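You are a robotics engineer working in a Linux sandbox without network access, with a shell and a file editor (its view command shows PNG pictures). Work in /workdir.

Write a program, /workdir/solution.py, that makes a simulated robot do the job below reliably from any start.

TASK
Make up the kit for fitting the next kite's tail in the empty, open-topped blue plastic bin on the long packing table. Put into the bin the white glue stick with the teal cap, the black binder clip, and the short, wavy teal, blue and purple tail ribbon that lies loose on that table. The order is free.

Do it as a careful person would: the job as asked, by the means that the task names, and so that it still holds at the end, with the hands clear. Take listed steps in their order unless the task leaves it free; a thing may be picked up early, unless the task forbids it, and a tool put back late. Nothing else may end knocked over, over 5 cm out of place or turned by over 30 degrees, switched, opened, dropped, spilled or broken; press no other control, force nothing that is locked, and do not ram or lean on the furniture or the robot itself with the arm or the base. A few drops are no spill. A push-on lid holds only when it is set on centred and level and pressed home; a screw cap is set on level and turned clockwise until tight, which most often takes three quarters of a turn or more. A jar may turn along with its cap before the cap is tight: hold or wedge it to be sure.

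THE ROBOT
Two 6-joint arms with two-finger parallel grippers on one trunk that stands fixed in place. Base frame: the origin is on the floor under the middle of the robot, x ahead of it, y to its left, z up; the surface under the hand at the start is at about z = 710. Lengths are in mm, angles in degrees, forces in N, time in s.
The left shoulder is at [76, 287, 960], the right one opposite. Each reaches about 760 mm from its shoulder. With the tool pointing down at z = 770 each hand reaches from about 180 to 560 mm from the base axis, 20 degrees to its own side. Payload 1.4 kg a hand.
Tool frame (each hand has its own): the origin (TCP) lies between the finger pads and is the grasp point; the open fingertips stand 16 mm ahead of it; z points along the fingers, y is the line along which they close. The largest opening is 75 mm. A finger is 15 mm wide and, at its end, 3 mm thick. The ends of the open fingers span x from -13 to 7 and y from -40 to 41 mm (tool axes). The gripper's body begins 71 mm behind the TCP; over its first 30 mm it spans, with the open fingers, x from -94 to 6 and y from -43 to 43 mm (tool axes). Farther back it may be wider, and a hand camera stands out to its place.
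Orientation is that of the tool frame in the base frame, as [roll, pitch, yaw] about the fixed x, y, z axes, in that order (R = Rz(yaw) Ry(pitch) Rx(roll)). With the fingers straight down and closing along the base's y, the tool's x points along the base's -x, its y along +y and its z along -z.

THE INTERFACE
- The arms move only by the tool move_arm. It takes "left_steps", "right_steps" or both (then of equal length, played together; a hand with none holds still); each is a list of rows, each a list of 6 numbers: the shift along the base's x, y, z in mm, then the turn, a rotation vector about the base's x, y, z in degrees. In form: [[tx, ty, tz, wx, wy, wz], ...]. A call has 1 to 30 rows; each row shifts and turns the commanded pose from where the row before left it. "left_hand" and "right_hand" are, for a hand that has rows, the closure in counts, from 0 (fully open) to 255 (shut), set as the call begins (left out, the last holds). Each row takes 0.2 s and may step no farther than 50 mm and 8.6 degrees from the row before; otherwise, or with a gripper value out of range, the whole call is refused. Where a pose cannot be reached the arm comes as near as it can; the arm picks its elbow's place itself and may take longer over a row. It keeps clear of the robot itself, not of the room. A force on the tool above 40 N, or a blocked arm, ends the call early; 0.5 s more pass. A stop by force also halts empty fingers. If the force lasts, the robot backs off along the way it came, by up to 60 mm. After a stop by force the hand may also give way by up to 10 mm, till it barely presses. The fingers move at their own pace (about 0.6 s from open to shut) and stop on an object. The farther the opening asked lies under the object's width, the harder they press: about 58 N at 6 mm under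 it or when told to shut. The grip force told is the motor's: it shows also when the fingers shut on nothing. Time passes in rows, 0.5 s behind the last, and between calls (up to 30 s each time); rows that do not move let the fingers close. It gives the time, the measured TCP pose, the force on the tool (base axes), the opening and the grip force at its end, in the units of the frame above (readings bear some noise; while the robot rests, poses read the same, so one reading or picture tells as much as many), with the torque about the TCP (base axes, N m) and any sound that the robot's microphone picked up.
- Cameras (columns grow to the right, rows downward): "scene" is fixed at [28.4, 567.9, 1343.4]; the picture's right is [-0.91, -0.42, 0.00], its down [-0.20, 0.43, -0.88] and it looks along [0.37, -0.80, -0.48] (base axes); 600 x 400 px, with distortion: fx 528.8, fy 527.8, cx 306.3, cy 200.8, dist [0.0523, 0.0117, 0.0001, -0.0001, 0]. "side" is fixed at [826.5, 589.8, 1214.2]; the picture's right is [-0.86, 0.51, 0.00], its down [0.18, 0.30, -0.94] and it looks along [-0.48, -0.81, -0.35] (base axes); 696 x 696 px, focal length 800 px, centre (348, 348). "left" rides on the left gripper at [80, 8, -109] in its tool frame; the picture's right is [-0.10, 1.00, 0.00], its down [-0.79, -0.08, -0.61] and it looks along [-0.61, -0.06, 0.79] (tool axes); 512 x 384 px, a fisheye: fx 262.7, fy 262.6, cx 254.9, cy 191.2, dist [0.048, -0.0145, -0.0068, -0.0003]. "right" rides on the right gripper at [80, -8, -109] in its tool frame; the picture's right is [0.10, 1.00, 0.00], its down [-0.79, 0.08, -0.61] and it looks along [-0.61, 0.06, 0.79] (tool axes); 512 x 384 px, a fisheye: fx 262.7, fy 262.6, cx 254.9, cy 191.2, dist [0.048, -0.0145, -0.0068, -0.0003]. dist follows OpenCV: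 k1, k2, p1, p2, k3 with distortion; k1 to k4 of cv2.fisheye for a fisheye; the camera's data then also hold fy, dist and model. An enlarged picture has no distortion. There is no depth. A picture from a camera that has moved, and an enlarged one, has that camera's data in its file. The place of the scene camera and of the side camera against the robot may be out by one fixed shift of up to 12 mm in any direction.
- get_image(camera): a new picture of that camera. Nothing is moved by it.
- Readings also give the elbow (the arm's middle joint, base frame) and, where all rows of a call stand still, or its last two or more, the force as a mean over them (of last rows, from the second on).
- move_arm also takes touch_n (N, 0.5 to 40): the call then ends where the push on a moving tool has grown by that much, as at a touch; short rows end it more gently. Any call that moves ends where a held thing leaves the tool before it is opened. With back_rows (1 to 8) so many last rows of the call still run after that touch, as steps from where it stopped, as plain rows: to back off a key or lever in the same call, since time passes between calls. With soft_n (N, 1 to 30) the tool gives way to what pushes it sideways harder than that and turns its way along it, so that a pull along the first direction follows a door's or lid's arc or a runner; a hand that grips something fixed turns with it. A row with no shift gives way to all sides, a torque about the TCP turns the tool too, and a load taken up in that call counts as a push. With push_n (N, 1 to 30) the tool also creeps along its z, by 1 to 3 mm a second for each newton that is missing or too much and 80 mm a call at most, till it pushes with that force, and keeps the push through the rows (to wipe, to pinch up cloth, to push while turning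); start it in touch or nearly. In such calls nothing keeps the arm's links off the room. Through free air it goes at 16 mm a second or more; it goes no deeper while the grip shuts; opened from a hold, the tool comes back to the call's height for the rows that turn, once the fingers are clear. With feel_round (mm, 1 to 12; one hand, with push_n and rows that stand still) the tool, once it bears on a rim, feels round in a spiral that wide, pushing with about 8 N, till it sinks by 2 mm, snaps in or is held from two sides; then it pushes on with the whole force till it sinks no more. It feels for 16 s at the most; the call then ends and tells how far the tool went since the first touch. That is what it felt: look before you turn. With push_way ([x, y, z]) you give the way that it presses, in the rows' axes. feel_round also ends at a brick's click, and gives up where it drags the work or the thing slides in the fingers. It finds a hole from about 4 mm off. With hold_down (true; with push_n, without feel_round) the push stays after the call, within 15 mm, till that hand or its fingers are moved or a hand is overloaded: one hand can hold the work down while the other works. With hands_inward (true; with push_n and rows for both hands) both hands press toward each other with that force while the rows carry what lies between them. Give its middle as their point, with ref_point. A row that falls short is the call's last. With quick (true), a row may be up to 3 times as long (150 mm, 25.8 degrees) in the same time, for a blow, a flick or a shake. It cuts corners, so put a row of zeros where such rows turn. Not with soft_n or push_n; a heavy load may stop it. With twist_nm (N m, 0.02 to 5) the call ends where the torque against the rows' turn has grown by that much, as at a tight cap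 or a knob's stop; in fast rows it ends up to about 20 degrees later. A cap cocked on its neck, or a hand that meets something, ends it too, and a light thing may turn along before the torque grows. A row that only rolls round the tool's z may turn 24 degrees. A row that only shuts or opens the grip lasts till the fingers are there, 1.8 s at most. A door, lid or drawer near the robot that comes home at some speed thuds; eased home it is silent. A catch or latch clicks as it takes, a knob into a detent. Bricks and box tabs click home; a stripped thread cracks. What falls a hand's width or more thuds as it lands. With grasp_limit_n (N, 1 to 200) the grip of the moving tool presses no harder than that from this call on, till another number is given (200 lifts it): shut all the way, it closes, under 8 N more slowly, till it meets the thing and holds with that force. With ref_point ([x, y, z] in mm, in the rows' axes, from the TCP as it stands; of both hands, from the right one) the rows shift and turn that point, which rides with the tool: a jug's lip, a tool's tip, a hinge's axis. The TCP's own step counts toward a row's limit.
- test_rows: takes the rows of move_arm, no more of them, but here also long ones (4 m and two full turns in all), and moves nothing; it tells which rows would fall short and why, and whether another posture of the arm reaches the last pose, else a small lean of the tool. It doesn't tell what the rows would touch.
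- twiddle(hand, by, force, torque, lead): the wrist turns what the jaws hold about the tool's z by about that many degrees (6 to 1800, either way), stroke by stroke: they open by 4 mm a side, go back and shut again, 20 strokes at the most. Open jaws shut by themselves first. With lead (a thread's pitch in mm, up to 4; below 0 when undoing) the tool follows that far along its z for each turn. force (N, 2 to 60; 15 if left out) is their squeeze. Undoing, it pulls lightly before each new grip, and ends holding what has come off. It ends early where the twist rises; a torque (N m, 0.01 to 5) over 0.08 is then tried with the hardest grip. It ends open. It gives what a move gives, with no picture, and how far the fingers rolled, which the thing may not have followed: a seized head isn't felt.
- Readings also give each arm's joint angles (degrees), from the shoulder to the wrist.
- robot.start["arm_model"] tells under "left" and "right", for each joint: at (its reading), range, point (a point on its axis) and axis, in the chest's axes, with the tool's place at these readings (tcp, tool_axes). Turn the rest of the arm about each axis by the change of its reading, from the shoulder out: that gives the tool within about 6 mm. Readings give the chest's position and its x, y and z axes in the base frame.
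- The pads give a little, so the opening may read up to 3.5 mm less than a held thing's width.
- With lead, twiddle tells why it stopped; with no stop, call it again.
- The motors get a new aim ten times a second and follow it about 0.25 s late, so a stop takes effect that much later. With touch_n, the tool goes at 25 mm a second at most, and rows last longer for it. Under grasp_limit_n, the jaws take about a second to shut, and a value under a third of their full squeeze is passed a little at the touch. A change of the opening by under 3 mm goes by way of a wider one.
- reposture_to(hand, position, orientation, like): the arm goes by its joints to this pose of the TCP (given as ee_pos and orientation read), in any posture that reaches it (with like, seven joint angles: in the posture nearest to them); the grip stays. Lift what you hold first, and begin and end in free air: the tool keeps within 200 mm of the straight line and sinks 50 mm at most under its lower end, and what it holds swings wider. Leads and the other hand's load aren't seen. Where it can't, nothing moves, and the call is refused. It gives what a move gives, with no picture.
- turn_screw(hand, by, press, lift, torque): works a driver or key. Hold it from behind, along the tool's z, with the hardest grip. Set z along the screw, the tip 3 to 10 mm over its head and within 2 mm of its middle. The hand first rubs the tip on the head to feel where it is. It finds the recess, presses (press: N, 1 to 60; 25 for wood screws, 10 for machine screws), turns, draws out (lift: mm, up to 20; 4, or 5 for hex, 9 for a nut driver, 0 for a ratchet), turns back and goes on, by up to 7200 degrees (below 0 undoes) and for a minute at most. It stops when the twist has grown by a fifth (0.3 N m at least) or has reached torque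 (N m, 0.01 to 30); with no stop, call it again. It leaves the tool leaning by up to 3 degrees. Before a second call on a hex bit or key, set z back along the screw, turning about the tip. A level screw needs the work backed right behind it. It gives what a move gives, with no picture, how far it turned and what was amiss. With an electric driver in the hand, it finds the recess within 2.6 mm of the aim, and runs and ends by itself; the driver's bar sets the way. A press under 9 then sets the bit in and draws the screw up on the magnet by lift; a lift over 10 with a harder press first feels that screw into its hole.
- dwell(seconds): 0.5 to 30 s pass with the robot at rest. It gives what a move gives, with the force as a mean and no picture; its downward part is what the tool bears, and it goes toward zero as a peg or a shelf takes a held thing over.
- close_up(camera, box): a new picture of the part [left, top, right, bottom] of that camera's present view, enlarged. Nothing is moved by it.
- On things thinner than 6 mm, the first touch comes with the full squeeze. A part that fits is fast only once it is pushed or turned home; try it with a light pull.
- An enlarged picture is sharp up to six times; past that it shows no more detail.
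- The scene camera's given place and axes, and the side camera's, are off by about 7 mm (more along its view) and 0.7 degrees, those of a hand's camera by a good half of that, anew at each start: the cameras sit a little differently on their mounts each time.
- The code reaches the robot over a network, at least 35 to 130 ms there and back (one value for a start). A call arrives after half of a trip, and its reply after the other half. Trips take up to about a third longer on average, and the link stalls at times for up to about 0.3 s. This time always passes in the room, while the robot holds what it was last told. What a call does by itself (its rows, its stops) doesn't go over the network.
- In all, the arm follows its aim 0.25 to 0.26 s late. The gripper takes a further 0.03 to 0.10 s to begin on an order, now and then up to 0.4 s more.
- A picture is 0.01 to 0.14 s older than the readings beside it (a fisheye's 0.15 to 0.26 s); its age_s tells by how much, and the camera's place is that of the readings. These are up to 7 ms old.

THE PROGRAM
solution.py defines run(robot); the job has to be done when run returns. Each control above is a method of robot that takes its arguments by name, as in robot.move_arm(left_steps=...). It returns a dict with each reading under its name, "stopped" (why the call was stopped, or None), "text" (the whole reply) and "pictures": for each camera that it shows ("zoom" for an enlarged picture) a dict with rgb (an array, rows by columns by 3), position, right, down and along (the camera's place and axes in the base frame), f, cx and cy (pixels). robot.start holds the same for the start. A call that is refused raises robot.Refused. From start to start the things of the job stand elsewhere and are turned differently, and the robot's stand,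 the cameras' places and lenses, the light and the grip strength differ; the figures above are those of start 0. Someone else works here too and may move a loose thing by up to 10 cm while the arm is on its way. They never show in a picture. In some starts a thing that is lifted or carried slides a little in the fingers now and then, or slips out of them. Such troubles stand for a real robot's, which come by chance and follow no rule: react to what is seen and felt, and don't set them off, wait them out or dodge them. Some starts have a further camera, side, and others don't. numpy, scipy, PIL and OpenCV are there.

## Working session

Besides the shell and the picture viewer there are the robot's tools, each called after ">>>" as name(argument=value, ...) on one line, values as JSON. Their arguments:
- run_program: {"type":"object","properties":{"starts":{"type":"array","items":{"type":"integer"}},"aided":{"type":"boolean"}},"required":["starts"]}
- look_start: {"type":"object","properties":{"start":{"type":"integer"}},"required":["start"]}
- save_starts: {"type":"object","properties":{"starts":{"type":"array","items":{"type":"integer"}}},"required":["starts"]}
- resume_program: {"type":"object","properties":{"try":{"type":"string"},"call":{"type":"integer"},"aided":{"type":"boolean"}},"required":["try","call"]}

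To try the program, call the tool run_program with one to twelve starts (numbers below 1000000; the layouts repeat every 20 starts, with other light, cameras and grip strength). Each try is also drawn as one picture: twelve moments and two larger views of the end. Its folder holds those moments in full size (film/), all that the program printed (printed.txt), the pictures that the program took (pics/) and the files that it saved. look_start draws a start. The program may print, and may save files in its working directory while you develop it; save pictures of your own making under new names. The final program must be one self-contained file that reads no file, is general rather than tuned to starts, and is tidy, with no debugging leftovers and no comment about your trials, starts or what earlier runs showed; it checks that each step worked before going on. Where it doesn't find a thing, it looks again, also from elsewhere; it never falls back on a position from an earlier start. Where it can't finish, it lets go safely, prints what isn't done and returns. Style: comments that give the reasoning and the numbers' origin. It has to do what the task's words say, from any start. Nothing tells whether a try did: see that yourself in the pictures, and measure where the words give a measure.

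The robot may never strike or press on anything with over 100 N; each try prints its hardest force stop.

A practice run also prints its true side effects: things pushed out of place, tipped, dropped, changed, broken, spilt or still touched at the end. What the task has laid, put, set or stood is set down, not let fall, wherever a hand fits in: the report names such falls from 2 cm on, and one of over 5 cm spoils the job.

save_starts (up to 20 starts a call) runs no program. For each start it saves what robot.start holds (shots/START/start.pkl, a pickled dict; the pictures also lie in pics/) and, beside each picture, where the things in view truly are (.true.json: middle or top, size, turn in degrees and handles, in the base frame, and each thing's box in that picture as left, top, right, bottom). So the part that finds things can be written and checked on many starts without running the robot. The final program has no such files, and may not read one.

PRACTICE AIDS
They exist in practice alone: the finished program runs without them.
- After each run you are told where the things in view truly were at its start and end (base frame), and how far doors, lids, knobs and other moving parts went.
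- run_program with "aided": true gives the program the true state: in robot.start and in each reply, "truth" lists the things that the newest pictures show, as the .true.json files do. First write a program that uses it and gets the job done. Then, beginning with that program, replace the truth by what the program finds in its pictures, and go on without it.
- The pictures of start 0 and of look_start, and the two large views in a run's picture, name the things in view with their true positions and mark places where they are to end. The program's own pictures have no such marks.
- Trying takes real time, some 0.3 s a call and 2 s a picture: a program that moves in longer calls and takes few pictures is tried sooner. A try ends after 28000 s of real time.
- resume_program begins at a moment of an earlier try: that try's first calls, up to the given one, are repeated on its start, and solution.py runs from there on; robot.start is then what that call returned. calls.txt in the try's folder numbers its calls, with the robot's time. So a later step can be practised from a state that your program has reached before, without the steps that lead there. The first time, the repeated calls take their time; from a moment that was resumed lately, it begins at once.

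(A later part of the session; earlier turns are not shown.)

>>> run_program(starts=[42,41,43,46,47,49])

```text
start 42: the program ran to its end; ended at 605 s after 340 calls; force stops 0; side effects: none; picture: runs/013_start42/film.png
truly, at the start (base frame, mm): glue stick middle [316.0, 1.0, 758.0], turned 108.0 degrees; bin marked TAILS middle [554.0, -15.0, 773.0], turned 93.0 degrees; binder clip middle [246.0, -31.0, 718.0], turned 99.0 degrees; curled ribbon middle [372.0, 39.0, 714.0]; kite rod middle [495.0, 224.0, 711.0]; packed kite middle [595.0, -181.0, 746.0]; packed kite middle [599.0, -179.0, 730.0], turned 90.0 degrees; packed kite middle [592.0, -180.0, 722.0], turned 90.0 degrees; packed kite middle [599.0, -237.0, 730.0], turned 90.0 degrees; packed kite middle [604.0, -179.0, 714.0], turned 90.0 degrees; packed kite middle [634.0, -237.0, 746.0]; packed kite middle [595.0, -296.0, 746.0]; long rainbow tail middle [446.0, 340.0, 695.0]; packed kite middle [638.0, -179.0, 738.0], turned 90.0 degrees; packed kite middle [629.0, -237.0, 738.0], turned 90.0 degrees
truly, at the end (base frame, mm): glue stick middle [610.0, 2.0, 763.0], turned 135.0 degrees; bin marked TAILS middle [559.0, -13.0, 773.0], turned 93.0 degrees; binder clip middle [479.0, -13.0, 723.0], turned 100.0 degrees; curled ribbon middle [533.0, -18.0, 720.0]; kite rod middle [447.0, 426.0, 711.0]; long rainbow tail middle [446.0, 340.0, 695.0]; kite rod middle [491.0, 471.0, 711.0]; kite rod middle [495.0, 224.0, 711.0]; crumpled tissue middle [338.0, 662.0, 717.0]; kite rod middle [503.0, -560.0, 711.0]; kite with tails middle [570.0, 429.0, 710.0]; packed kite middle [608.0, -354.0, 746.0]; packed kite middle [595.0, -296.0, 746.0]; packed kite middle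 [599.0, -354.0, 722.0], turned 90.0 degrees; kite rod middle [482.0, 630.0, 711.0]; packed kite middle [625.0, -354.0, 738.0], turned 90.0 degrees
truly, parts that move: tape reel turns from 0 (shut) to 360 (open) degrees: 0 at the start, 0 to 0 on the way, 0 at the end
Done: the binder clip, the ribbon and the glue stick are in the bin.

start 41: the program ran to its end; ended at 479 s after 266 calls; force stops 0; side effects: none; picture: runs/013_start41/film.png
truly, at the start (base frame, mm): glue stick middle [301.0, -31.0, 758.0], turned -37.0 degrees; bin marked TAILS middle [600.0, -83.0, 772.0], turned 81.0 degrees; binder clip middle [392.0, -148.0, 718.0], turned 146.0 degrees; curled ribbon middle [422.0, -11.0, 714.0]; kite rod middle [545.0, 174.0, 711.0]
truly, at the end (base frame, mm): glue stick middle [558.0, -97.0, 762.0], turned 89.0 degrees; bin marked TAILS middle [600.0, -83.0, 772.0], turned 81.0 degrees; binder clip middle [665.0, -83.0, 722.0], turned 92.0 degrees; curled ribbon middle [636.0, -105.0, 719.0]; kite rod middle [497.0, 376.0, 711.0]; crumpled tissue middle [388.0, 612.0, 717.0]; long rainbow tail middle [496.0, 290.0, 695.0]; kite rod middle [541.0, 421.0, 711.0]
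truly, parts that move: tape reel turns from 0 (shut) to 360 (open) degrees: 0 at the start, 0 to 0 on the way, 0 at the end
Done: the binder clip, the ribbon and the glue stick are in the bin.

start 43: the program ran to its end; ended at 482 s after 264 calls; force stops 0; side effects: none; picture: runs/013_start43/film.png
truly, at the start (base frame, mm): glue stick middle [339.0, 145.0, 758.0], turned 145.0 degrees; bin marked TAILS middle [604.0, 34.0, 773.0], turned 93.0 degrees; binder clip middle [354.0, -12.0, 718.0], turned 96.0 degrees; curled ribbon middle [422.0, 89.0, 714.0]; packed kite middle [658.0, -305.0, 746.0]; packed kite middle [644.0, -246.0, 746.0]; packed kite middle [648.0, -305.0, 722.0], turned 90.0 degrees; kite rod middle [553.0, -510.0, 711.0]; packed kite middle [675.0, -304.0, 738.0], turned 90.0 degrees; packed kite middle [649.0, -187.0, 730.0], turned 90.0 degrees; packed kite middle [688.0, -247.0, 738.0], turned 90.0 degrees; packed kite middle [684.0, -187.0, 746.0]; packed kite middle [645.0, -131.0, 746.0]; packed kite middle [642.0, -130.0, 722.0], turned 90.0 degrees; packed kite middle [649.0, -130.0, 730.0], turned 90.0 degrees; packed kite middle [683.0, -187.0, 722.0], turned 90.0 degrees
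truly, at the end (base frame, mm): glue stick middle [546.0, 32.0, 763.0], turned -82.0 degrees; bin marked TAILS middle [604.0, 35.0, 773.0], turned 93.0 degrees; binder clip middle [597.0, 63.0, 723.0], turned 0.0 degrees; curled ribbon middle [630.0, 61.0, 721.0]; long rainbow tail middle [496.0, 390.0, 695.0]; kite rod middle [497.0, 476.0, 711.0]; kite rod middle [545.0, 273.0, 711.0]; kite rod middle [541.0, 520.0, 711.0]; kite rod middle [553.0, -510.0, 711.0]
truly, parts that move: tape reel turns from 0 (shut) to 360 (open) degrees: 0 at the start, 0 to 0 on the way, 0 at the end
Done: the binder clip, the ribbon and the glue stick are in the bin.

start 46: the program ran to its end; ended at 597 s after 327 calls; force stops 0; side effects: none; picture: runs/013_start46/film.png
truly, at the start (base frame, mm): glue stick middle [283.0, 16.0, 758.0], turned 102.0 degrees; bin marked TAILS middle [554.0, -15.0, 773.0], turned 93.0 degrees; binder clip middle [299.0, -65.0, 718.0], turned 175.0 degrees; curled ribbon middle [372.0, 39.0, 714.0]; kite rod middle [495.0, 224.0, 711.0]
truly, at the end (base frame, mm): glue stick middle [496.0, -17.0, 763.0], turned 154.0 degrees; bin marked TAILS middle [554.0, -15.0, 773.0], turned 93.0 degrees; binder clip middle [603.0, 2.0, 723.0], turned 104.0 degrees; curled ribbon middle [594.0, -25.0, 720.0]; kite rod middle [447.0, 426.0, 711.0]; long rainbow tail middle [446.0, 340.0, 695.0]; kite rod middle [491.0, 471.0, 711.0]; crumpled tissue middle [338.0, 662.0, 717.0]; kite rod middle [495.0, 224.0, 711.0]; packed kite middle [608.0, -354.0, 746.0]; kite rod middle [503.0, -560.0, 711.0]; packed kite middle [595.0, -296.0, 746.0]; packed kite middle [599.0, -354.0, 722.0], turned 90.0 degrees; kite with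 tails middle [570.0, 429.0, 710.0]; kite rod middle [482.0, 630.0, 711.0]; packed kite middle [625.0, -354.0, 738.0], turned 90.0 degrees
truly, parts that move: tape reel turns from 0 (shut) to 360 (open) degrees: 0 at the start, 0 to 0 on the way, 0 at the end
Setback: the binder clip is no longer where it was
Done: the binder clip, the ribbon and the glue stick are in the bin.

start 47: the program ran to its end; ended at 457 s after 262 calls; force stops 0; side effects: none; picture: runs/013_start47/film.png
truly, at the start (base frame, mm): glue stick middle [323.0, -8.0, 758.0], turned 22.0 degrees; bin marked TAILS middle [604.0, -65.0, 773.0], turned 93.0 degrees; binder clip middle [409.0, -135.0, 718.0], turned -27.0 degrees; curled ribbon middle [422.0, -11.0, 714.0]; kite rod middle [545.0, 174.0, 711.0]
truly, at the end (base frame, mm): glue stick middle [545.0, -66.0, 763.0], turned 76.0 degrees; bin marked TAILS middle [604.0, -65.0, 773.0], turned 93.0 degrees; binder clip middle [640.0, -90.0, 723.0], turned 17.0 degrees; curled ribbon middle [629.0, -79.0, 721.0]; kite rod middle [497.0, 376.0, 711.0]; crumpled tissue middle [388.0, 612.0, 717.0]; long rainbow tail middle [496.0, 290.0, 695.0]; kite rod middle [541.0, 421.0, 711.0]; kite rod middle [532.0, 580.0, 711.0]
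truly, parts that move: tape reel turns from 0 (shut) to 360 (open) degrees: 0 at the start, 0 to 0 on the way, 0 at the end
Done: the binder clip, the ribbon and the glue stick are in the bin.

start 49: the program ran to its end; ended at 483 s after 265 calls; force stops 0; side effects: none; picture: runs/013_start49/film.png
truly, at the start (base frame, mm): glue stick middle [353.0, 100.0, 758.0], turned 66.0 degrees; bin marked TAILS middle [604.0, 34.0, 773.0], turned 93.0 degrees; binder clip middle [324.0, -12.0, 718.0], turned 107.0 degrees; curled ribbon middle [422.0, 89.0, 714.0]; packed kite middle [658.0, -305.0, 746.0]; packed kite middle [644.0, -246.0, 746.0]; packed kite middle [648.0, -305.0, 722.0], turned 90.0 degrees; kite rod middle [553.0, -510.0, 711.0]; packed kite middle [675.0, -304.0, 738.0], turned 90.0 degrees; packed kite middle [649.0, -187.0, 730.0], turned 90.0 degrees; packed kite middle [688.0, -247.0, 738.0], turned 90.0 degrees; packed kite middle [684.0, -187.0, 746.0]; packed kite middle [696.0, -304.0, 730.0], turned 90.0 degrees; packed kite middle [679.0, -188.0, 738.0], turned 90.0 degrees; packed kite middle [645.0, -131.0, 746.0]; packed kite middle [642.0, -130.0, 722.0], turned 90.0 degrees
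truly, at the end (base frame, mm): glue stick middle [565.0, 38.0, 763.0], turned 112.0 degrees; bin marked TAILS middle [603.0, 35.0, 773.0], turned 93.0 degrees; binder clip middle [596.0, 53.0, 723.0], turned -175.0 degrees; curled ribbon middle [656.0, 58.0, 722.0]; long rainbow tail middle [496.0, 390.0, 695.0]; kite rod middle [497.0, 476.0, 711.0]; kite rod middle [545.0, 273.0, 711.0]; kite rod middle [541.0, 520.0, 711.0]; kite rod middle [553.0, -510.0, 711.0]
truly, parts that move: tape reel turns from 0 (shut) to 360 (open) degrees: 0 at the start, 0 to 0 on the way, 0 at the end
Done: the binder clip, the ribbon and the glue stick are in the bin.
```

```bash
cd /workdir; cut -c1-200 runs/013_start42/notes.txt runs/013_start46/notes.txt; grep -h "bin \[\|in bin\|overlap\|calib" runs/013_start4[1379]/notes.txt | cut -c1-120
```

```text
[30|p12] calibration 0.28 1123 1296
[36|p14] in bin ('bind', 0) ('ribb', 0) ('glue', 0)
[36|p14] stock [538.5  -9.8 710. ] 3.76 ('bind', [245.0, -24.0, 717.0], -177, False) ('ribb', [354.0, 42.0, 714.0], False, False) ('glue', [301.0, 6.0, 758.0], 0, np.True_)
[36|p14] worth binder clip -99 22.00
[36|p14] worth ribbon 21.48 23.60
[36|p14] plan ribbon left [338.  41. 726.][68. -0.  0.] 44 21.10 True [539.  30. 739.][-88.   3.  14.] 16.20
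[54|p15] overlap 0.90 1.00
[54|p15] shift [-2.3  0.9  0. ]
[59|p15] closed 1.50 [-0.2 -0.7 -2.3]
[80|p16] bin [0.9] [0.93] [4.3 1.3 0. ] 0.83 1.50
[97|p16] down 1.50 [-0.9  1.  -2.4]
[120|p17] in bin ('bind', 0) ('ribb', 273) ('glue', 0)
[120|p17] packed ribbon [542.3  30.2 720.6]
[120|p17] worth binder clip -99 22.00
[120|p17] plan glue stick right [300.   7. 791.][-60.  -0.   0.] 62 31.93 False [288. 141. 791.][-30.  -0.   0.] 51.99
[135|p18] refit [0.82, 0.96] [0.91, 0.9] [ 0.9 -1.9  0. ] [ 0.6 -1.5  0. ] 0.00 -0.90
[135|p18] shift [ 0.6 -1.5  0. ]
[139|p18] closed 23.60 [-0.14, -0.76, 0.36]
[172|p18] down 23.60 [1.  1.6 0.3]
[190|p18] plan binder clip right [247. -24. 729.][  3. -20.  -0.] 56 23.31 True [484.  -8. 749.][4. 5. 6.] 18.43
[205|p19] refit [0.79] [0.97] [ 1.8 -3.8  0. ] [ 1.6 -3.9  0. ] 3.63 -0.98
[205|p19] shift [ 1.6 -3.9  0. ]
[211|p19] closed 31.30 [4.8 4.4 2.6]
[228|p20] bin [0.82] [0.85] [9.4 1.1 0. ] 0.01 31.20
[245|p20] down 31.30 [-0.4  0.3  5.1]
[266|p21] in bin ('bind', 145) ('ribb', 279) ('glue', 0)
[266|p21] packed binder clip [486.7  -7.8 738.7]
[266|p21] plan glue stick right [289. 139. 789.][60. 35.  0.] 62 30.98 True [590.   4. 794.][58. 35.  0.] 19.66
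[281|p22] refit [0.67, 0.85] [0.72, 0.88] [1.6 1.  0. ] [1.3 0.5 0. ] 0.00 -0.63
[281|p22] shift [1.3 0.5 0. ]
[285|p22] closed 23.30 [ 0.6 -0.2 -1.9]
[302|p23] bin [1.0] [0.98] [6.9 4.1 0. ] 0.52 23.40
[319|p23] down 23.40 [2.5 2.2 1.3]
[340|p24] in bin ('bind', 175) ('ribb', 273) ('glue', 229)
[340|p24] packed glue stick [594.4   9.8 765.8]
[340|p24] PRINT Done: the binder clip, the ribbon and the glue stick are in the bin.
[340|p24] cpu 85.85
[30|p12] calibration 0.29 1790 1920
[36|p14] in bin ('bind', 0) ('ribb', 0) ('glue', 0)
[36|p14] stock [550.7 -27.2 710. ] 1.96 ('bind', [296.0, -56.0, 717.0], -97, False) ('ribb', [369.0, 30.0, 714.0], False, False) ('glue', [281.0, 11.0, 758.0], 0, np.True_)
[36|p14] worth binder clip 23.60 23.60
[36|p14] plan binder clip left [296. -55. 728.][-97.  -0.   0.] 56 33.54 True [544.  15. 741.][-88.   1.  19.] 17.00
[51|p15] refit [-0.97] [-0.97] [  5.9 -16.    0. ] [  6.8 -12.7   0. ] 10.82 -0.88
[51|p15] PRINT Setback: the binder clip is no longer where it was
[99|p29] in bin ('bind', 0) ('ribb', 0) ('glue', 0)
[99|p29] stock [551.  -27.8 710. ] 2.39 ('bind', [280.0, -97.0, 717.0], -91, False) ('ribb', [369.0, 30.0, 714.0], False, False) ('glue', [282.0, 11.0, 758.0], 0, np.True_)
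[99|p29] worth binder clip 23.60 23.60
[99|p29] plan binder clip right [ 280. -102.  729.][89. 20. -0.] 56 18.00 True [612. -10. 742.][ 4. 32. 13.] 15.82
[114|p30] refit [0.58] [0.9] [-0.2  4.9  0. ] [-0.2  3.3  0. ] 5.63 -0.73
[114|p30] shift [-0.2  3.3  0. ]
[118|p30] closed 31.40 [-0.55, -0.31, 0.12]
[135|p31] bin [1.0] [0.97] [ 6.1 -0.9  0. ] 0.76 30.70
[150|p31] down 30.70 [-1.2 -0.4 -0.7]
[171|p32] in bin ('bind', 220) ('ribb', 0) ('glue', 0)
[171|p32] packed binder clip [618.2  -8.3 730.7]
[171|p32] worth ribbon 19.67 23.60
[171|p32] plan ribbon right [354.  33. 726.][76. -0.  0.] 44 24.89 True [571. -58. 741.][ 95.   9. -12.] 15.71
[189|p33] overlap 0.88 0.95
[189|p33] shift [-1.3  0.3  0. ]
[195|p33] closed 1.50 [ 0.1  0.5 -1.1]
[215|p34] bin [0.75] [0.77] [ 2.3 -0.5  0. ] 0.66 1.50
[233|p34] down 1.50 [-1.   0.8 -1.8]
[255|p35] in bin ('bind', 226) ('ribb', 146) ('glue', 0)
[255|p35] packed ribbon [572.8 -54.6 723.3]
[255|p35] plan glue stick right [280.  13. 791.][-50.  10.   0.] 62 34.22 True [491. -29. 796.][ 1. 10.  0.] 23.53
[270|p36] refit [0.87, 0.93] [0.88, 0.92] [0.68, -0.07, 0.0] [0.59, 0.03, 0.0] 0.00 -0.84
[270|p36] shift [0.59, 0.03, 0.0]
[274|p36] closed 23.60 [0.02, -0.39, -0.27]
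[291|p37] bin [0.76] [0.77] [ 3.1 -0.6  0. ] 0.63 23.60
[307|p37] down 23.50 [ 0.9  1.6 -2.1]
[327|p38] in bin ('bind', 217) ('ribb', 203) ('glue', 313)
[327|p38] packed glue stick [495.  -26.9 760.9]
[327|p38] PRINT Done: the binder clip, the ribbon and the glue stick are in the bin.
[327|p38] cpu 88.38
[30|p12] calibration 0.31 1224 1590
[36|p14] in bin ('bind', 0) ('ribb', 0) ('glue', 0)
[72|p16] bin [0.91] [0.94] [ 2.8 -3.4  0. ] 0.37 31.00
[108|p17] in bin ('bind', 234) ('ribb', 0) ('glue', 0)
[126|p18] overlap 0.89 1.00
[153|p19] bin [0.77] [0.77] [ 0.5 -4.4  0. ] 0.23 1.60
[192|p20] in bin ('bind', 260) ('ribb', 254) ('glue', 0)
[228|p22] bin [0.85] [0.88] [-1.1 -5.   0. ] 0.49 23.60
[266|p23] in bin ('bind', 285) ('ribb', 277) ('glue', 313)
[30|p12] calibration 0.34 1679 2103
[36|p14] in bin ('bind', 0) ('ribb', 0) ('glue', 0)
[72|p16] bin [0.94] [0.95] [1.6 3.  0. ] 0.31 31.00
[107|p17] in bin ('bind', 133) ('ribb', 0) ('glue', 0)
[125|p18] overlap 0.85 0.86
[151|p19] bin [0.81] [0.83] [1.9 4.1 0. ] 0.94 1.60
[191|p20] in bin ('bind', 144) ('ribb', 249) ('glue', 0)
[228|p22] bin [0.84] [0.85] [-0.3 -1.5  0. ] 0.18 23.70
[264|p23] in bin ('bind', 138) ('ribb', 238) ('glue', 276)
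[30|p12] calibration 0.27 2820 2829
[36|p14] in bin ('bind', 0) ('ribb', 0) ('glue', 0)
[73|p16] bin [0.8] [0.8] [0.82, -0.52, 0.0] 0.34 30.80
[107|p17] in bin ('bind', 176) ('ribb', 0) ('glue', 0)
[125|p18] overlap 0.89 0.89
[152|p19] bin [0.6] [0.61] [ 2.2 -3.6  0. ] 0.08 1.70
[191|p20] in bin ('bind', 159) ('ribb', 111) ('glue', 0)
[227|p22] bin [0.8] [0.82] [ 2.7 -2.8  0. ] 0.59 23.40
[262|p23] in bin ('bind', 219) ('ribb', 244) ('glue', 308)
[30|p12] calibration 0.34 999 1075
[36|p14] in bin ('bind', 0) ('ribb', 0) ('glue', 0)
[73|p16] bin [0.9] [0.91] [1.7 5.4 0. ] 0.53 30.90
[109|p17] in bin ('bind', 202) ('ribb', 0) ('glue', 0)
[127|p18] overlap 0.98 0.87
[152|p19] bin [0.89] [0.89] [0.52, 0.95, 0.0] 0.24 1.50
[194|p20] in bin ('bind', 145) ('ribb', 123) ('glue', 0)
[230|p22] bin [0.87] [0.87] [ 5.6 -1.4  0. ] 1.47 23.70
[265|p23] in bin ('bind', 183) ('ribb', 110) ('glue', 335)
```

View /workdir/runs/013_start42/film.png

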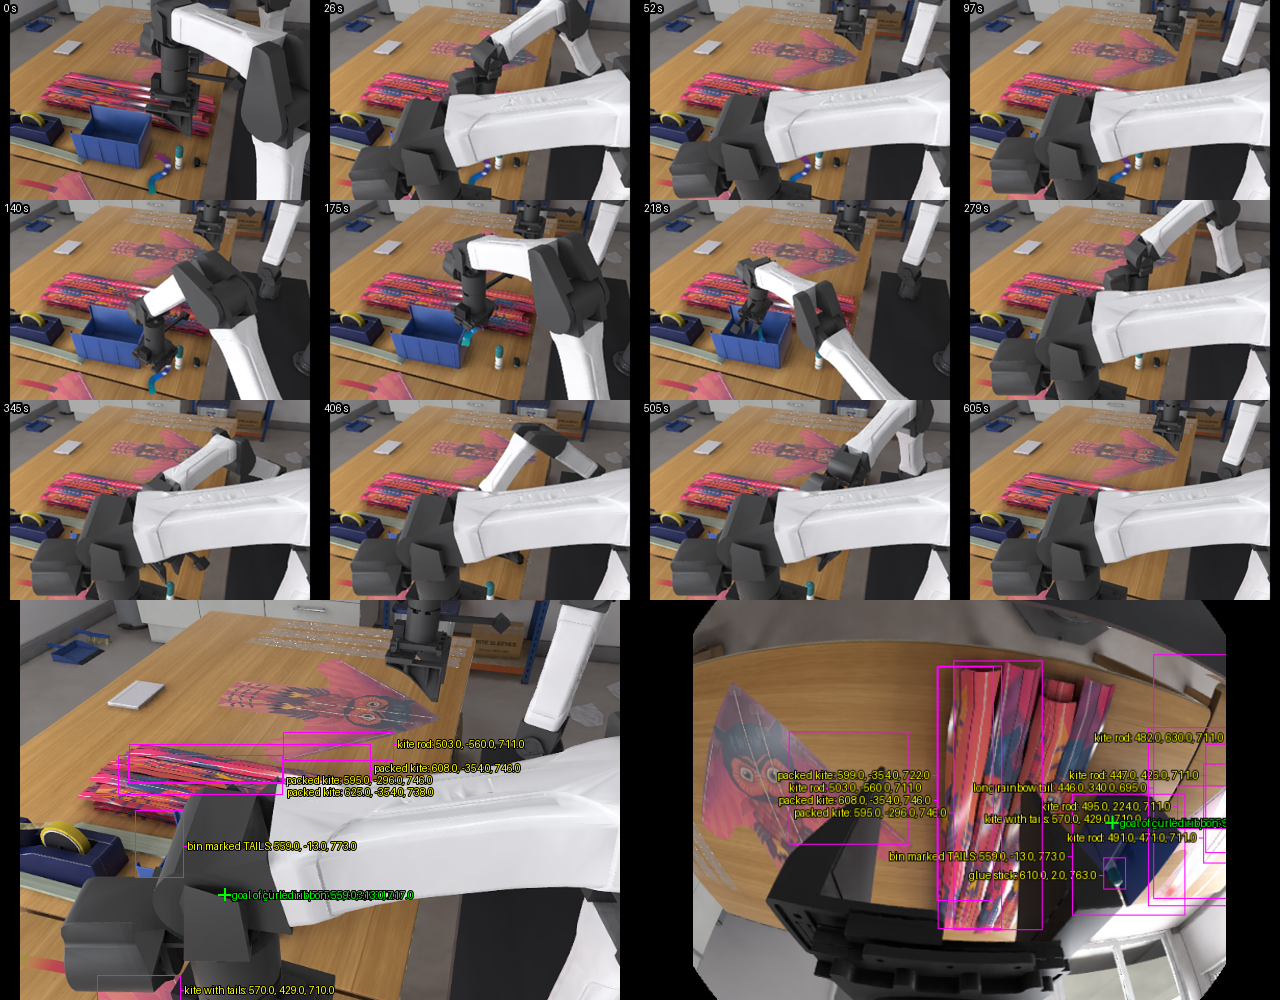

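```bash
cd /workdir; cat trk.py | head -30; python3 lg.py 42 81 118 | cut -c1-135 | awk 'NR%2==1'; python3 lg.py 42 204 262 | cut -c1-135
```

```text
from lg import *
for tag in sys.argv[1:]:
    r=Run(tag); S=r.D['steps']; E=np.array([np.r_[a[0]-t[0],norm(turn_between(a[1],t[1])),r.bin.holds(t[0])] for k,h,t,a,g in S])
    for inb in (0,1):
        e=E[E[:,4]==inb]; lat=norm(e[:,:2])
        print(tag,'bin' if inb else 'tab',len(e),'lat',np.percentile(lat,[50,90,100]),'z',np.percentile(e[:,2],[0,10,50,90,100]),'ang',np.percentile(e[:,3],[50,90,100]),end=' ')
    c=[(float(clearance([r.bin],hand_points(h,g),*a)),float(clearance([r.bin],hand_points(h,g),*t)),k) for k,h,t,a,g in S if r.bin.holds(t[0])]
    print('clear %.1f (planned %.1f) at %d'%min(c))
81 l 4 t 184.6 [536.8  22.9 929.2] [-89   8  22] lag [-0.5 -1.9  4.9] [-0.3 -0.6  0.2] m 10 F [-7.  6. -1.] gap 1.5  
83 l 4 t 187.3 [537.9  21.7 905.2] [-89   7  20] lag [-0.1 -2.1  4.9] [-0.1 -0.6 -0.2] m 10 F [ 2. -1.  2.] gap 1.5  
85 l 3 t 189.9 [540.8  22.3 885.9] [-88   7  19] lag [ 0.6 -0.5  6.3] [-0.3 -0.8  0.1] m 10 F [ 2. -2.  1.] gap 1.5  
87 l 4 t 192.7 [541.3  21.3 860.8] [-88   7  17] lag [ 1.3 -2.6  6.1] [-0.4 -0.8  0. ] m 10 F [-6.  3.  0.] gap 1.5  
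89 l 3 t 195.3 [541.   23.7 837.6] [-88   6  16] lag [ 1.4 -2.3  6.9] [-0.3 -1.  -0.1] m 11 F [-2.  1.  0.] gap 1.5  
91 l 4 t 198.1 [538.9  27.2 808.9] [-87   5  14] lag [ 0.3 -1.2  4.3] [-0.1 -0.6 -0.1] m 12 F [-9.  6.  0.] gap 1.5  
93 l 4 t 200.8 [537.4  28.6 785.8] [-87   5  13] lag [-0.7 -1.7  5.2] [-0.3 -0.5 -0.2] m 13 F [-6.  4.  0.] gap 1.5  
95 l 4 t 203.6 [541.4  27.8 766. ] [-87   4  14] lag [ 1.3 -3.2  8.6] [-1.1 -0.6  0.6] m 12 F [-3. -0.  1.] gap 1.5  
97 l 4 t 206.4 [538.5  30.9 736.2] [-88   3  13] lag [ 1.4 -2.2  4.9] [-0.8 -0.3  0.6] m 14 F [-2.  2.  0.] gap 1.5  
98 l 2 t 207.6 [537.9  31.6 735.7] [-88   3  13] lag [ 0.8 -1.5  4.3] [-0.5 -0.2  0.6] m 14 F [-8.  6.  2.] gap 20.7  
100 l 4 t 210.5 [542.3  27.2 765.7] [-88   5  14] lag [-1.2  1.2 -9.2] [ 0.7  0.3 -0.4] m 13 F [ 3. -2. -1.] gap 20.7  
102 l 4 t 213.1 [541.7  26.8 791.3] [-87   5  14] lag [-0.7 -0.  -7.6] [ 0.8  0.2 -0.1] m 11 F [-3.  2. -1.] gap 20.7  
104 l 4 t 215.7 [540.2  24.6 811.5] [-87   6  14] lag [ 0.8 -0.3 -9.2] [0.3 0.6 0.2] m 10 F [ 6. -4. -0.] gap 20.7  
106 l 3 t 218.2 [538.3  24.5 831.7] [-88   6  16] lag [ -1.7   0.9 -11.6] [0.4 1.1 0.2] m 12 F [ 3. -3. -1.] gap 20.7  
108 l 4 t 221.1 [539.9  24.  854.8] [-88   6  17] lag [ -1.1   1.8 -14.4] [0.8 1.3 0.2] m 11 F [-0. -0. -3.] gap 20.7  
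110 l 4 t 223.8 [539.2  22.2 883.5] [-89   7  19] lag [ -0.6   0.9 -11.5] [0.5 1.1 0.1] m 10 F [-1.  1. -2.] gap 20.7  
112 l 4 t 226.6 [539.2  21.4 907.1] [-89   8  21] lag [  0.3   0.2 -11.6] [0.6 1.  0.2] m 10 F [ 2. -0. -2.] gap 20.7  
114 l 4 t 229.4 [537.5  21.7 934.5] [-89   8  22] lag [ 1.4 -0.  -7.2] [ 0.2  0.7 -0. ] m 8 F [-2.  2. -2.] gap 20.7  
116 l 2 t 232.0 [535.5  22.8 945. ] [-90   8  23] lag [ 1.2  0.3 -6.3] [0.3 0.6 0.1] m 8 F [ 6. -5.  2.] gap 75.1  
118 l 10 t 241.0 [553.   57.4 906.8] [ 84 -18 -34] lag [ 0.3 -2.4 -8.5] [ 0.6  0.8 -0.2] m 8 F [ 5. -3. -1.] gap 75.1  
204 r 4 t 394.9 [248.5 -23.9 765.8] [  3 -20   0] lag [2.1 1.4 4.5] [ 0.3 -0.3  0.2] m 36 F [-0.  0.  1.] gap 55.9  
205 get_image {'camera': 'right'}
    [205|p19] refit [0.79] [0.97] [ 1.8 -3.8  0. ] [ 1.6 -3.9  0. ] 3.63 -0.98
    [205|p19] shift [ 1.6 -3.9  0. ]
206 r 4 t 396.4 [249.5 -27.5 755.1] [  3 -20   0] lag [0.7 3.6 6.1] [ 0.3 -0.1  0.1] m 38 F [-1. -0.  1.] gap 55.9  
207 r 4 t 397.8 [248.5 -29.2 740.9] [  4 -20   0] lag [0.2 2.4 4.8] [ 0.5 -0.4  0.2] m 41 F [-1.  1.  1.] gap 55.9  
208 r 4 t 399.2 [250.3 -27.  733.2] [  4 -19   1] lag [1.4 3.3 8.7] [ 0.9 -0.7  0.2] m 43 F [-4. -3.  4.] gap 55.9  
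209 r 3 t 400.4 [251.7 -25.5 732.4] [  4 -19   1] lag [ 3.7  5.4 10.2] [ 1.3 -1.3  0.2] m 43 F [-3. -2.  5.] gap 55.9  ['the right fore
210 r 3 t 401.6 [252.  -25.4 732.1] [  4 -19   1] lag [ 5.8  7.  11.9] [ 1.8 -1.7  0.2] m 43 F [-2. -2.  4.] gap 55.9  ['the right fore
211 r 2 t 402.8 [253.8 -23.7 732. ] [  4 -19   1] lag [ 7.6  8.7 11.8] [ 1.8 -1.8  0.3] m 42 F [1. 2. 5.] gap 31.3  ['the right forearm
    [211|p19] closed 31.30 [4.8 4.4 2.6]
212 r 5 t 404.4 [244.4 -32.8 736.5] [  3 -21  -1] lag [-0.7  0.8 -4.7] [-0.1  0.4  0.4] m 40 F [ 1.  2. -2.] gap 31.3  
213 r 4 t 405.8 [246.6 -30.5 750.5] [  3 -20   0] lag [-1.   0.4 -5.6] [-0.1  0.1  0.2] m 39 F [ 3.  2. -2.] gap 31.3  
214 r 4 t 407.1 [245.3 -26.1 763.6] [  3 -20  -1] lag [-3.1 -4.9 -7.8] [-0.9  0.6  0. ] m 37 F [ 1. -0. -3.] gap 31.3  
215 r 4 t 408.5 [248.5 -23.3 776. ] [  3 -20   0] lag [-1.9 -4.2 -8.5] [-0.8  0.4 -0.3] m 35 F [ 1.  1. -2.] gap 31.3  
216 r 4 t 409.9 [248.9 -21.6 788.4] [  3 -20   0] lag [-1.3 -2.5 -8.9] [-1.1  0.5 -0.3] m 33 F [ 1.  0. -3.] gap 31.3  
217 r 4 t 411.3 [249.5 -21.4 802.5] [  3 -19   0] lag [-0.5 -1.6 -7.1] [-0.7 -0.  -0.2] m 31 F [ 2.  1. -2.] gap 31.3  
218 r 4 t 412.7 [247.4 -23.9 813.2] [  3 -20   0] lag [-2.  -3.2 -7.7] [-1.   0.3 -0.2] m 29 F [ 0. -0. -3.] gap 31.3  
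219 r 4 t 414.1 [247.8 -23.8 825.2] [  3 -20   0] lag [-2.4 -3.8 -7.6] [-1.   0.3 -0.2] m 27 F [ 0.  0. -3.] gap 31.3  
220 r 4 t 415.5 [249.2 -22.6 836.8] [  3 -20   0] lag [-1.5 -3.2 -8. ] [-1.   0.6  0. ] m 24 F [-1.  0. -2.] gap 31.3  
221 r 4 t 416.9 [248.9 -22.1 850.1] [  4 -20   0] lag [-1.4 -2.6 -6.9] [-1.   0.6  0.2] m 22 F [ 0.  1. -2.] gap 31.3  
222 r 4 t 418.3 [249.4 -22.  861.2] [  3 -20   0] lag [-0.6 -2.  -7.2] [-0.8  0.5 -0.1] m 21 F [ 1. -0. -2.] gap 31.3  
223 r 4 t 419.7 [248.4 -22.8 873. ] [  3 -20   0] lag [-1.  -2.2 -7.3] [-0.9  0.5 -0.1] m 18 F [ 1.  1. -2.] gap 31.3  
224 r 4 t 421.1 [247.4 -23.5 884.6] [  3 -20   0] lag [-1.7 -2.5 -7.9] [-0.9  0.6 -0.1] m 16 F [-0. -0. -2.] gap 31.3  
225 r 4 t 422.5 [247.7 -23.8 896.9] [  3 -20   0] lag [-1.4 -2.5 -8.1] [-0.9  0.6 -0.2] m 14 F [ 0. -0. -2.] gap 31.3  
226 r 4 t 423.9 [247.3 -23.7 908.9] [  3 -20   0] lag [-1.  -1.7 -8.5] [-0.8  0.5 -0.2] m 12 F [ 1.  0. -1.] gap 31.3  
227 r 11 t 426.8 [490.5 -19.7 932.1] [ 7 15 10] lag [-0.3  1.3  3.7] [ 0.5 -0.2  0.1] m 10 F [-8. -3. -2.] gap 31.2  
228 get_image {'camera': 'right'}
    [228|p20] bin [0.82] [0.85] [9.4 1.1 0. ] 0.01 31.20
229 r 4 t 428.4 [488.6 -19.2 919.2] [ 7 14  9] lag [ 0.2 -0.3  4.9] [ 0.3 -0.6  0.3] m 11 F [ 1. -1.  3.] gap 31.1  
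230 r 4 t 429.8 [487.3 -18.3 906.1] [ 7 13  9] lag [ 0.2 -1.7  5.1] [ 0.1 -0.7  0.2] m 12 F [-3. -2. -0.] gap 31.1  
231 r 4 t 431.2 [488.  -17.2 892.9] [ 7 12  8] lag [ 0.9 -2.3  4.7] [ 0.2 -0.7 -0.1] m 12 F [ 0. -0.  1.] gap 31.1  
232 r 4 t 432.6 [488.1 -15.8 880.2] [ 7 11  8] lag [ 1.3 -1.7  4. ] [ 0.2 -0.6 -0.1] m 10 F [-4. -1.  0.] gap 31.1  
233 r 4 t 434.0 [487.9 -15.2 871.4] [ 7 11  7] lag [ 1.4 -1.7  6.9] [ 0.4 -0.7  0.2] m 10 F [0. 1. 2.] gap 31.1  
234 r 4 t 435.4 [486.3 -15.2 855.5] [7 9 7] lag [ 0.1 -2.2  4.4] [ 0.4 -0.1  0.2] m 10 F [-3. -2. -0.] gap 31.1  
235 r 4 t 436.8 [487.4 -12.4 844.7] [7 9 6] lag [ 0.7 -0.5  4.8] [ 0.4 -0.2  0.3] m 9 F [-2. -2.  0.] gap 30.8  
236 r 4 t 438.1 [487.  -13.4 831.9] [6 9 6] lag [ 0.4 -1.5  3.9] [ 0.3 -0.1  0.3] m 10 F [-2. -2.  1.] gap 31.3  
237 r 4 t 439.5 [487.7 -12.  819.8] [6 8 5] lag [ 1.3 -1.3  3.2] [ 0.3 -0.2  0.3] m 10 F [-8. -5. -1.] gap 31.3  
238 r 4 t 440.9 [487.3 -11.  809.3] [5 8 5] lag [ 1.8 -1.3  4.1] [ 0.1 -0.4 -0.1] m 10 F [-7. -4. -1.] gap 31.3  
239 r 4 t 442.3 [486.8 -10.7 797.2] [6 7 5] lag [ 2.3 -2.   4.3] [-0.1 -0.4  0.1] m 9 F [-8. -4.  1.] gap 31.3  
240 r 4 t 443.7 [487.1  -9.3 786.3] [5 7 5] lag [ 3.7 -2.   5.8] [-0.  -0.5 -0. ] m 8 F [-2. -2.  1.] gap 31.3  
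241 r 4 t 445.1 [485.2  -8.4 773.3] [5 6 5] lag [ 3.2 -2.1  5.5] [-0.5 -0.7  0.2] m 9 F [-1. -1.  1.] gap 31.3  
242 r 4 t 446.5 [483.8  -6.5 760.6] [5 6 6] lag [1.8 0.1 5.2] [-0.2 -0.8  0.2] m 10 F [7. 4. 0.] gap 31.3  
243 r 4 t 447.9 [483.7  -8.  754.9] [4 5 6] lag [ 1.2 -0.3 11.6] [-0.  -1.   0.2] m 11 F [-7. -2.  3.] gap 31.3  
244 r 3 t 449.1 [483.8  -7.7 754.2] [4 5 6] lag [ 1.1 -0.4 14.6] [ 0.  -0.9  0.3] m 9 F [-7. -5.  3.] gap 31.3  
245 r 3 t 450.3 [483.9  -7.3 753.8] [4 5 6] lag [ 1.  -0.2 17.5] [ 0.1 -0.9  0.3] m 9 F [-6. -4.  5.] gap 31.3  
    [245|p20] down 31.30 [-0.4  0.3  5.1]
246 r 4 t 451.7 [485.8  -6.8 755.1] [4 5 6] lag [1.4 0.4 5. ] [-0.2 -0.3  0.2] m 7 F [-7. -4.  1.] gap 31.3  
247 r 2 t 452.8 [486.2  -6.8 755.2] [4 5 6] lag [1.8 0.4 5.1] [-0.1 -0.3  0.1] m 7 F [-8. -5.  1.] gap 46.1  
248 r 4 t 454.2 [483.   -8.6 756.3] [5 5 5] lag [-2.2 -0.4 -7.1] [-0.3  0.7 -0.1] m 10 F [ 7.  4. -1.] gap 46.1  
249 r 4 t 455.6 [484.4  -9.3 769.9] [5 6 5] lag [ -2.4  -1.9 -10.9] [-0.6  1.2 -0.3] m 9 F [ 4.  0. -1.] gap 46.1  
250 r 4 t 457.0 [484.9  -9.  781.9] [6 6 5] lag [ -1.7  -1.7 -12.2] [-0.6  1.2 -0.1] m 9 F [ 2.  1. -2.] gap 46.1  
251 r 4 t 458.4 [487.2  -9.2 800.7] [6 8 5] lag [-0.2 -0.1 -6.3] [-0.1  0.5 -0.1] m 10 F [ 6.  4. -1.] gap 46.1  
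252 r 3 t 459.6 [484.9 -12.7 807.2] [6 7 5] lag [-2.1 -1.1 -9. ] [-0.3  0.9 -0.2] m 11 F [ 8.  5. -0.] gap 46.1  
253 r 4 t 461.0 [485.7 -13.3 819.6] [6 8 5] lag [-2.5 -0.8 -9. ] [-0.4  0.8 -0.1] m 11 F [-3. -0. -2.] gap 46.1  
254 r 4 t 462.4 [487.3 -12.8 831.5] [6 9 5] lag [-1.9  0.2 -9.8] [-0.6  0.7  0.1] m 10 F [ 7.  4. -0.] gap 46.1  
255 r 4 t 463.8 [486.5 -13.8 842.3] [7 9 6] lag [ -2.5  -0.2 -12. ] [-0.9  0.9  0.2] m 10 F [ 4.  4. -1.] gap 46.1  
256 r 4 t 465.1 [487.6 -13.9 859. ] [ 6 10  7] lag [-1.8  0.1 -8.8] [-0.7  0.5 -0.2] m 11 F [-1. -0. -2.] gap 46.1  
257 r 3 t 466.3 [490.6 -14.6 873.2] [ 7 11  7] lag [ 1.2  0.6 -5.2] [-0.5  0.2 -0.2] m 8 F [-2. -1. -2.] gap 46.1  
258 r 3 t 467.5 [486.1 -17.8 876. ] [ 7 11  7] lag [ -1.5  -1.2 -12. ] [-1.   0.9 -0.2] m 12 F [ 4.  3. -1.] gap 46.1  
259 r 4 t 468.9 [488.6 -15.7 894.6] [ 7 12  8] lag [ 0.1  0.6 -8.2] [-0.8  0.6 -0.1] m 9 F [7. 4. 2.] gap 46.1  
260 r 4 t 470.3 [487.2 -18.  902. ] [ 7 13  9] lag [ -0.5  -0.1 -11.7] [-1.1  0.8 -0.3] m 11 F [ 2.  2. -1.] gap 46.1  
261 r 4 t 471.7 [486.9 -18.3 917.5] [ 7 14 10] lag [-0.7  0.4 -9.8] [-0.9  0.7 -0.1] m 12 F [7. 4. 1.] gap 46.1  
262 r 4 t 473.1 [485.7 -19.8 930.2] [ 7 15 10] lag [-1.8  0.3 -8.4] [-0.8  0.7 -0.2] m 12 F [ 4.  3. -0.] gap 46.1  
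```

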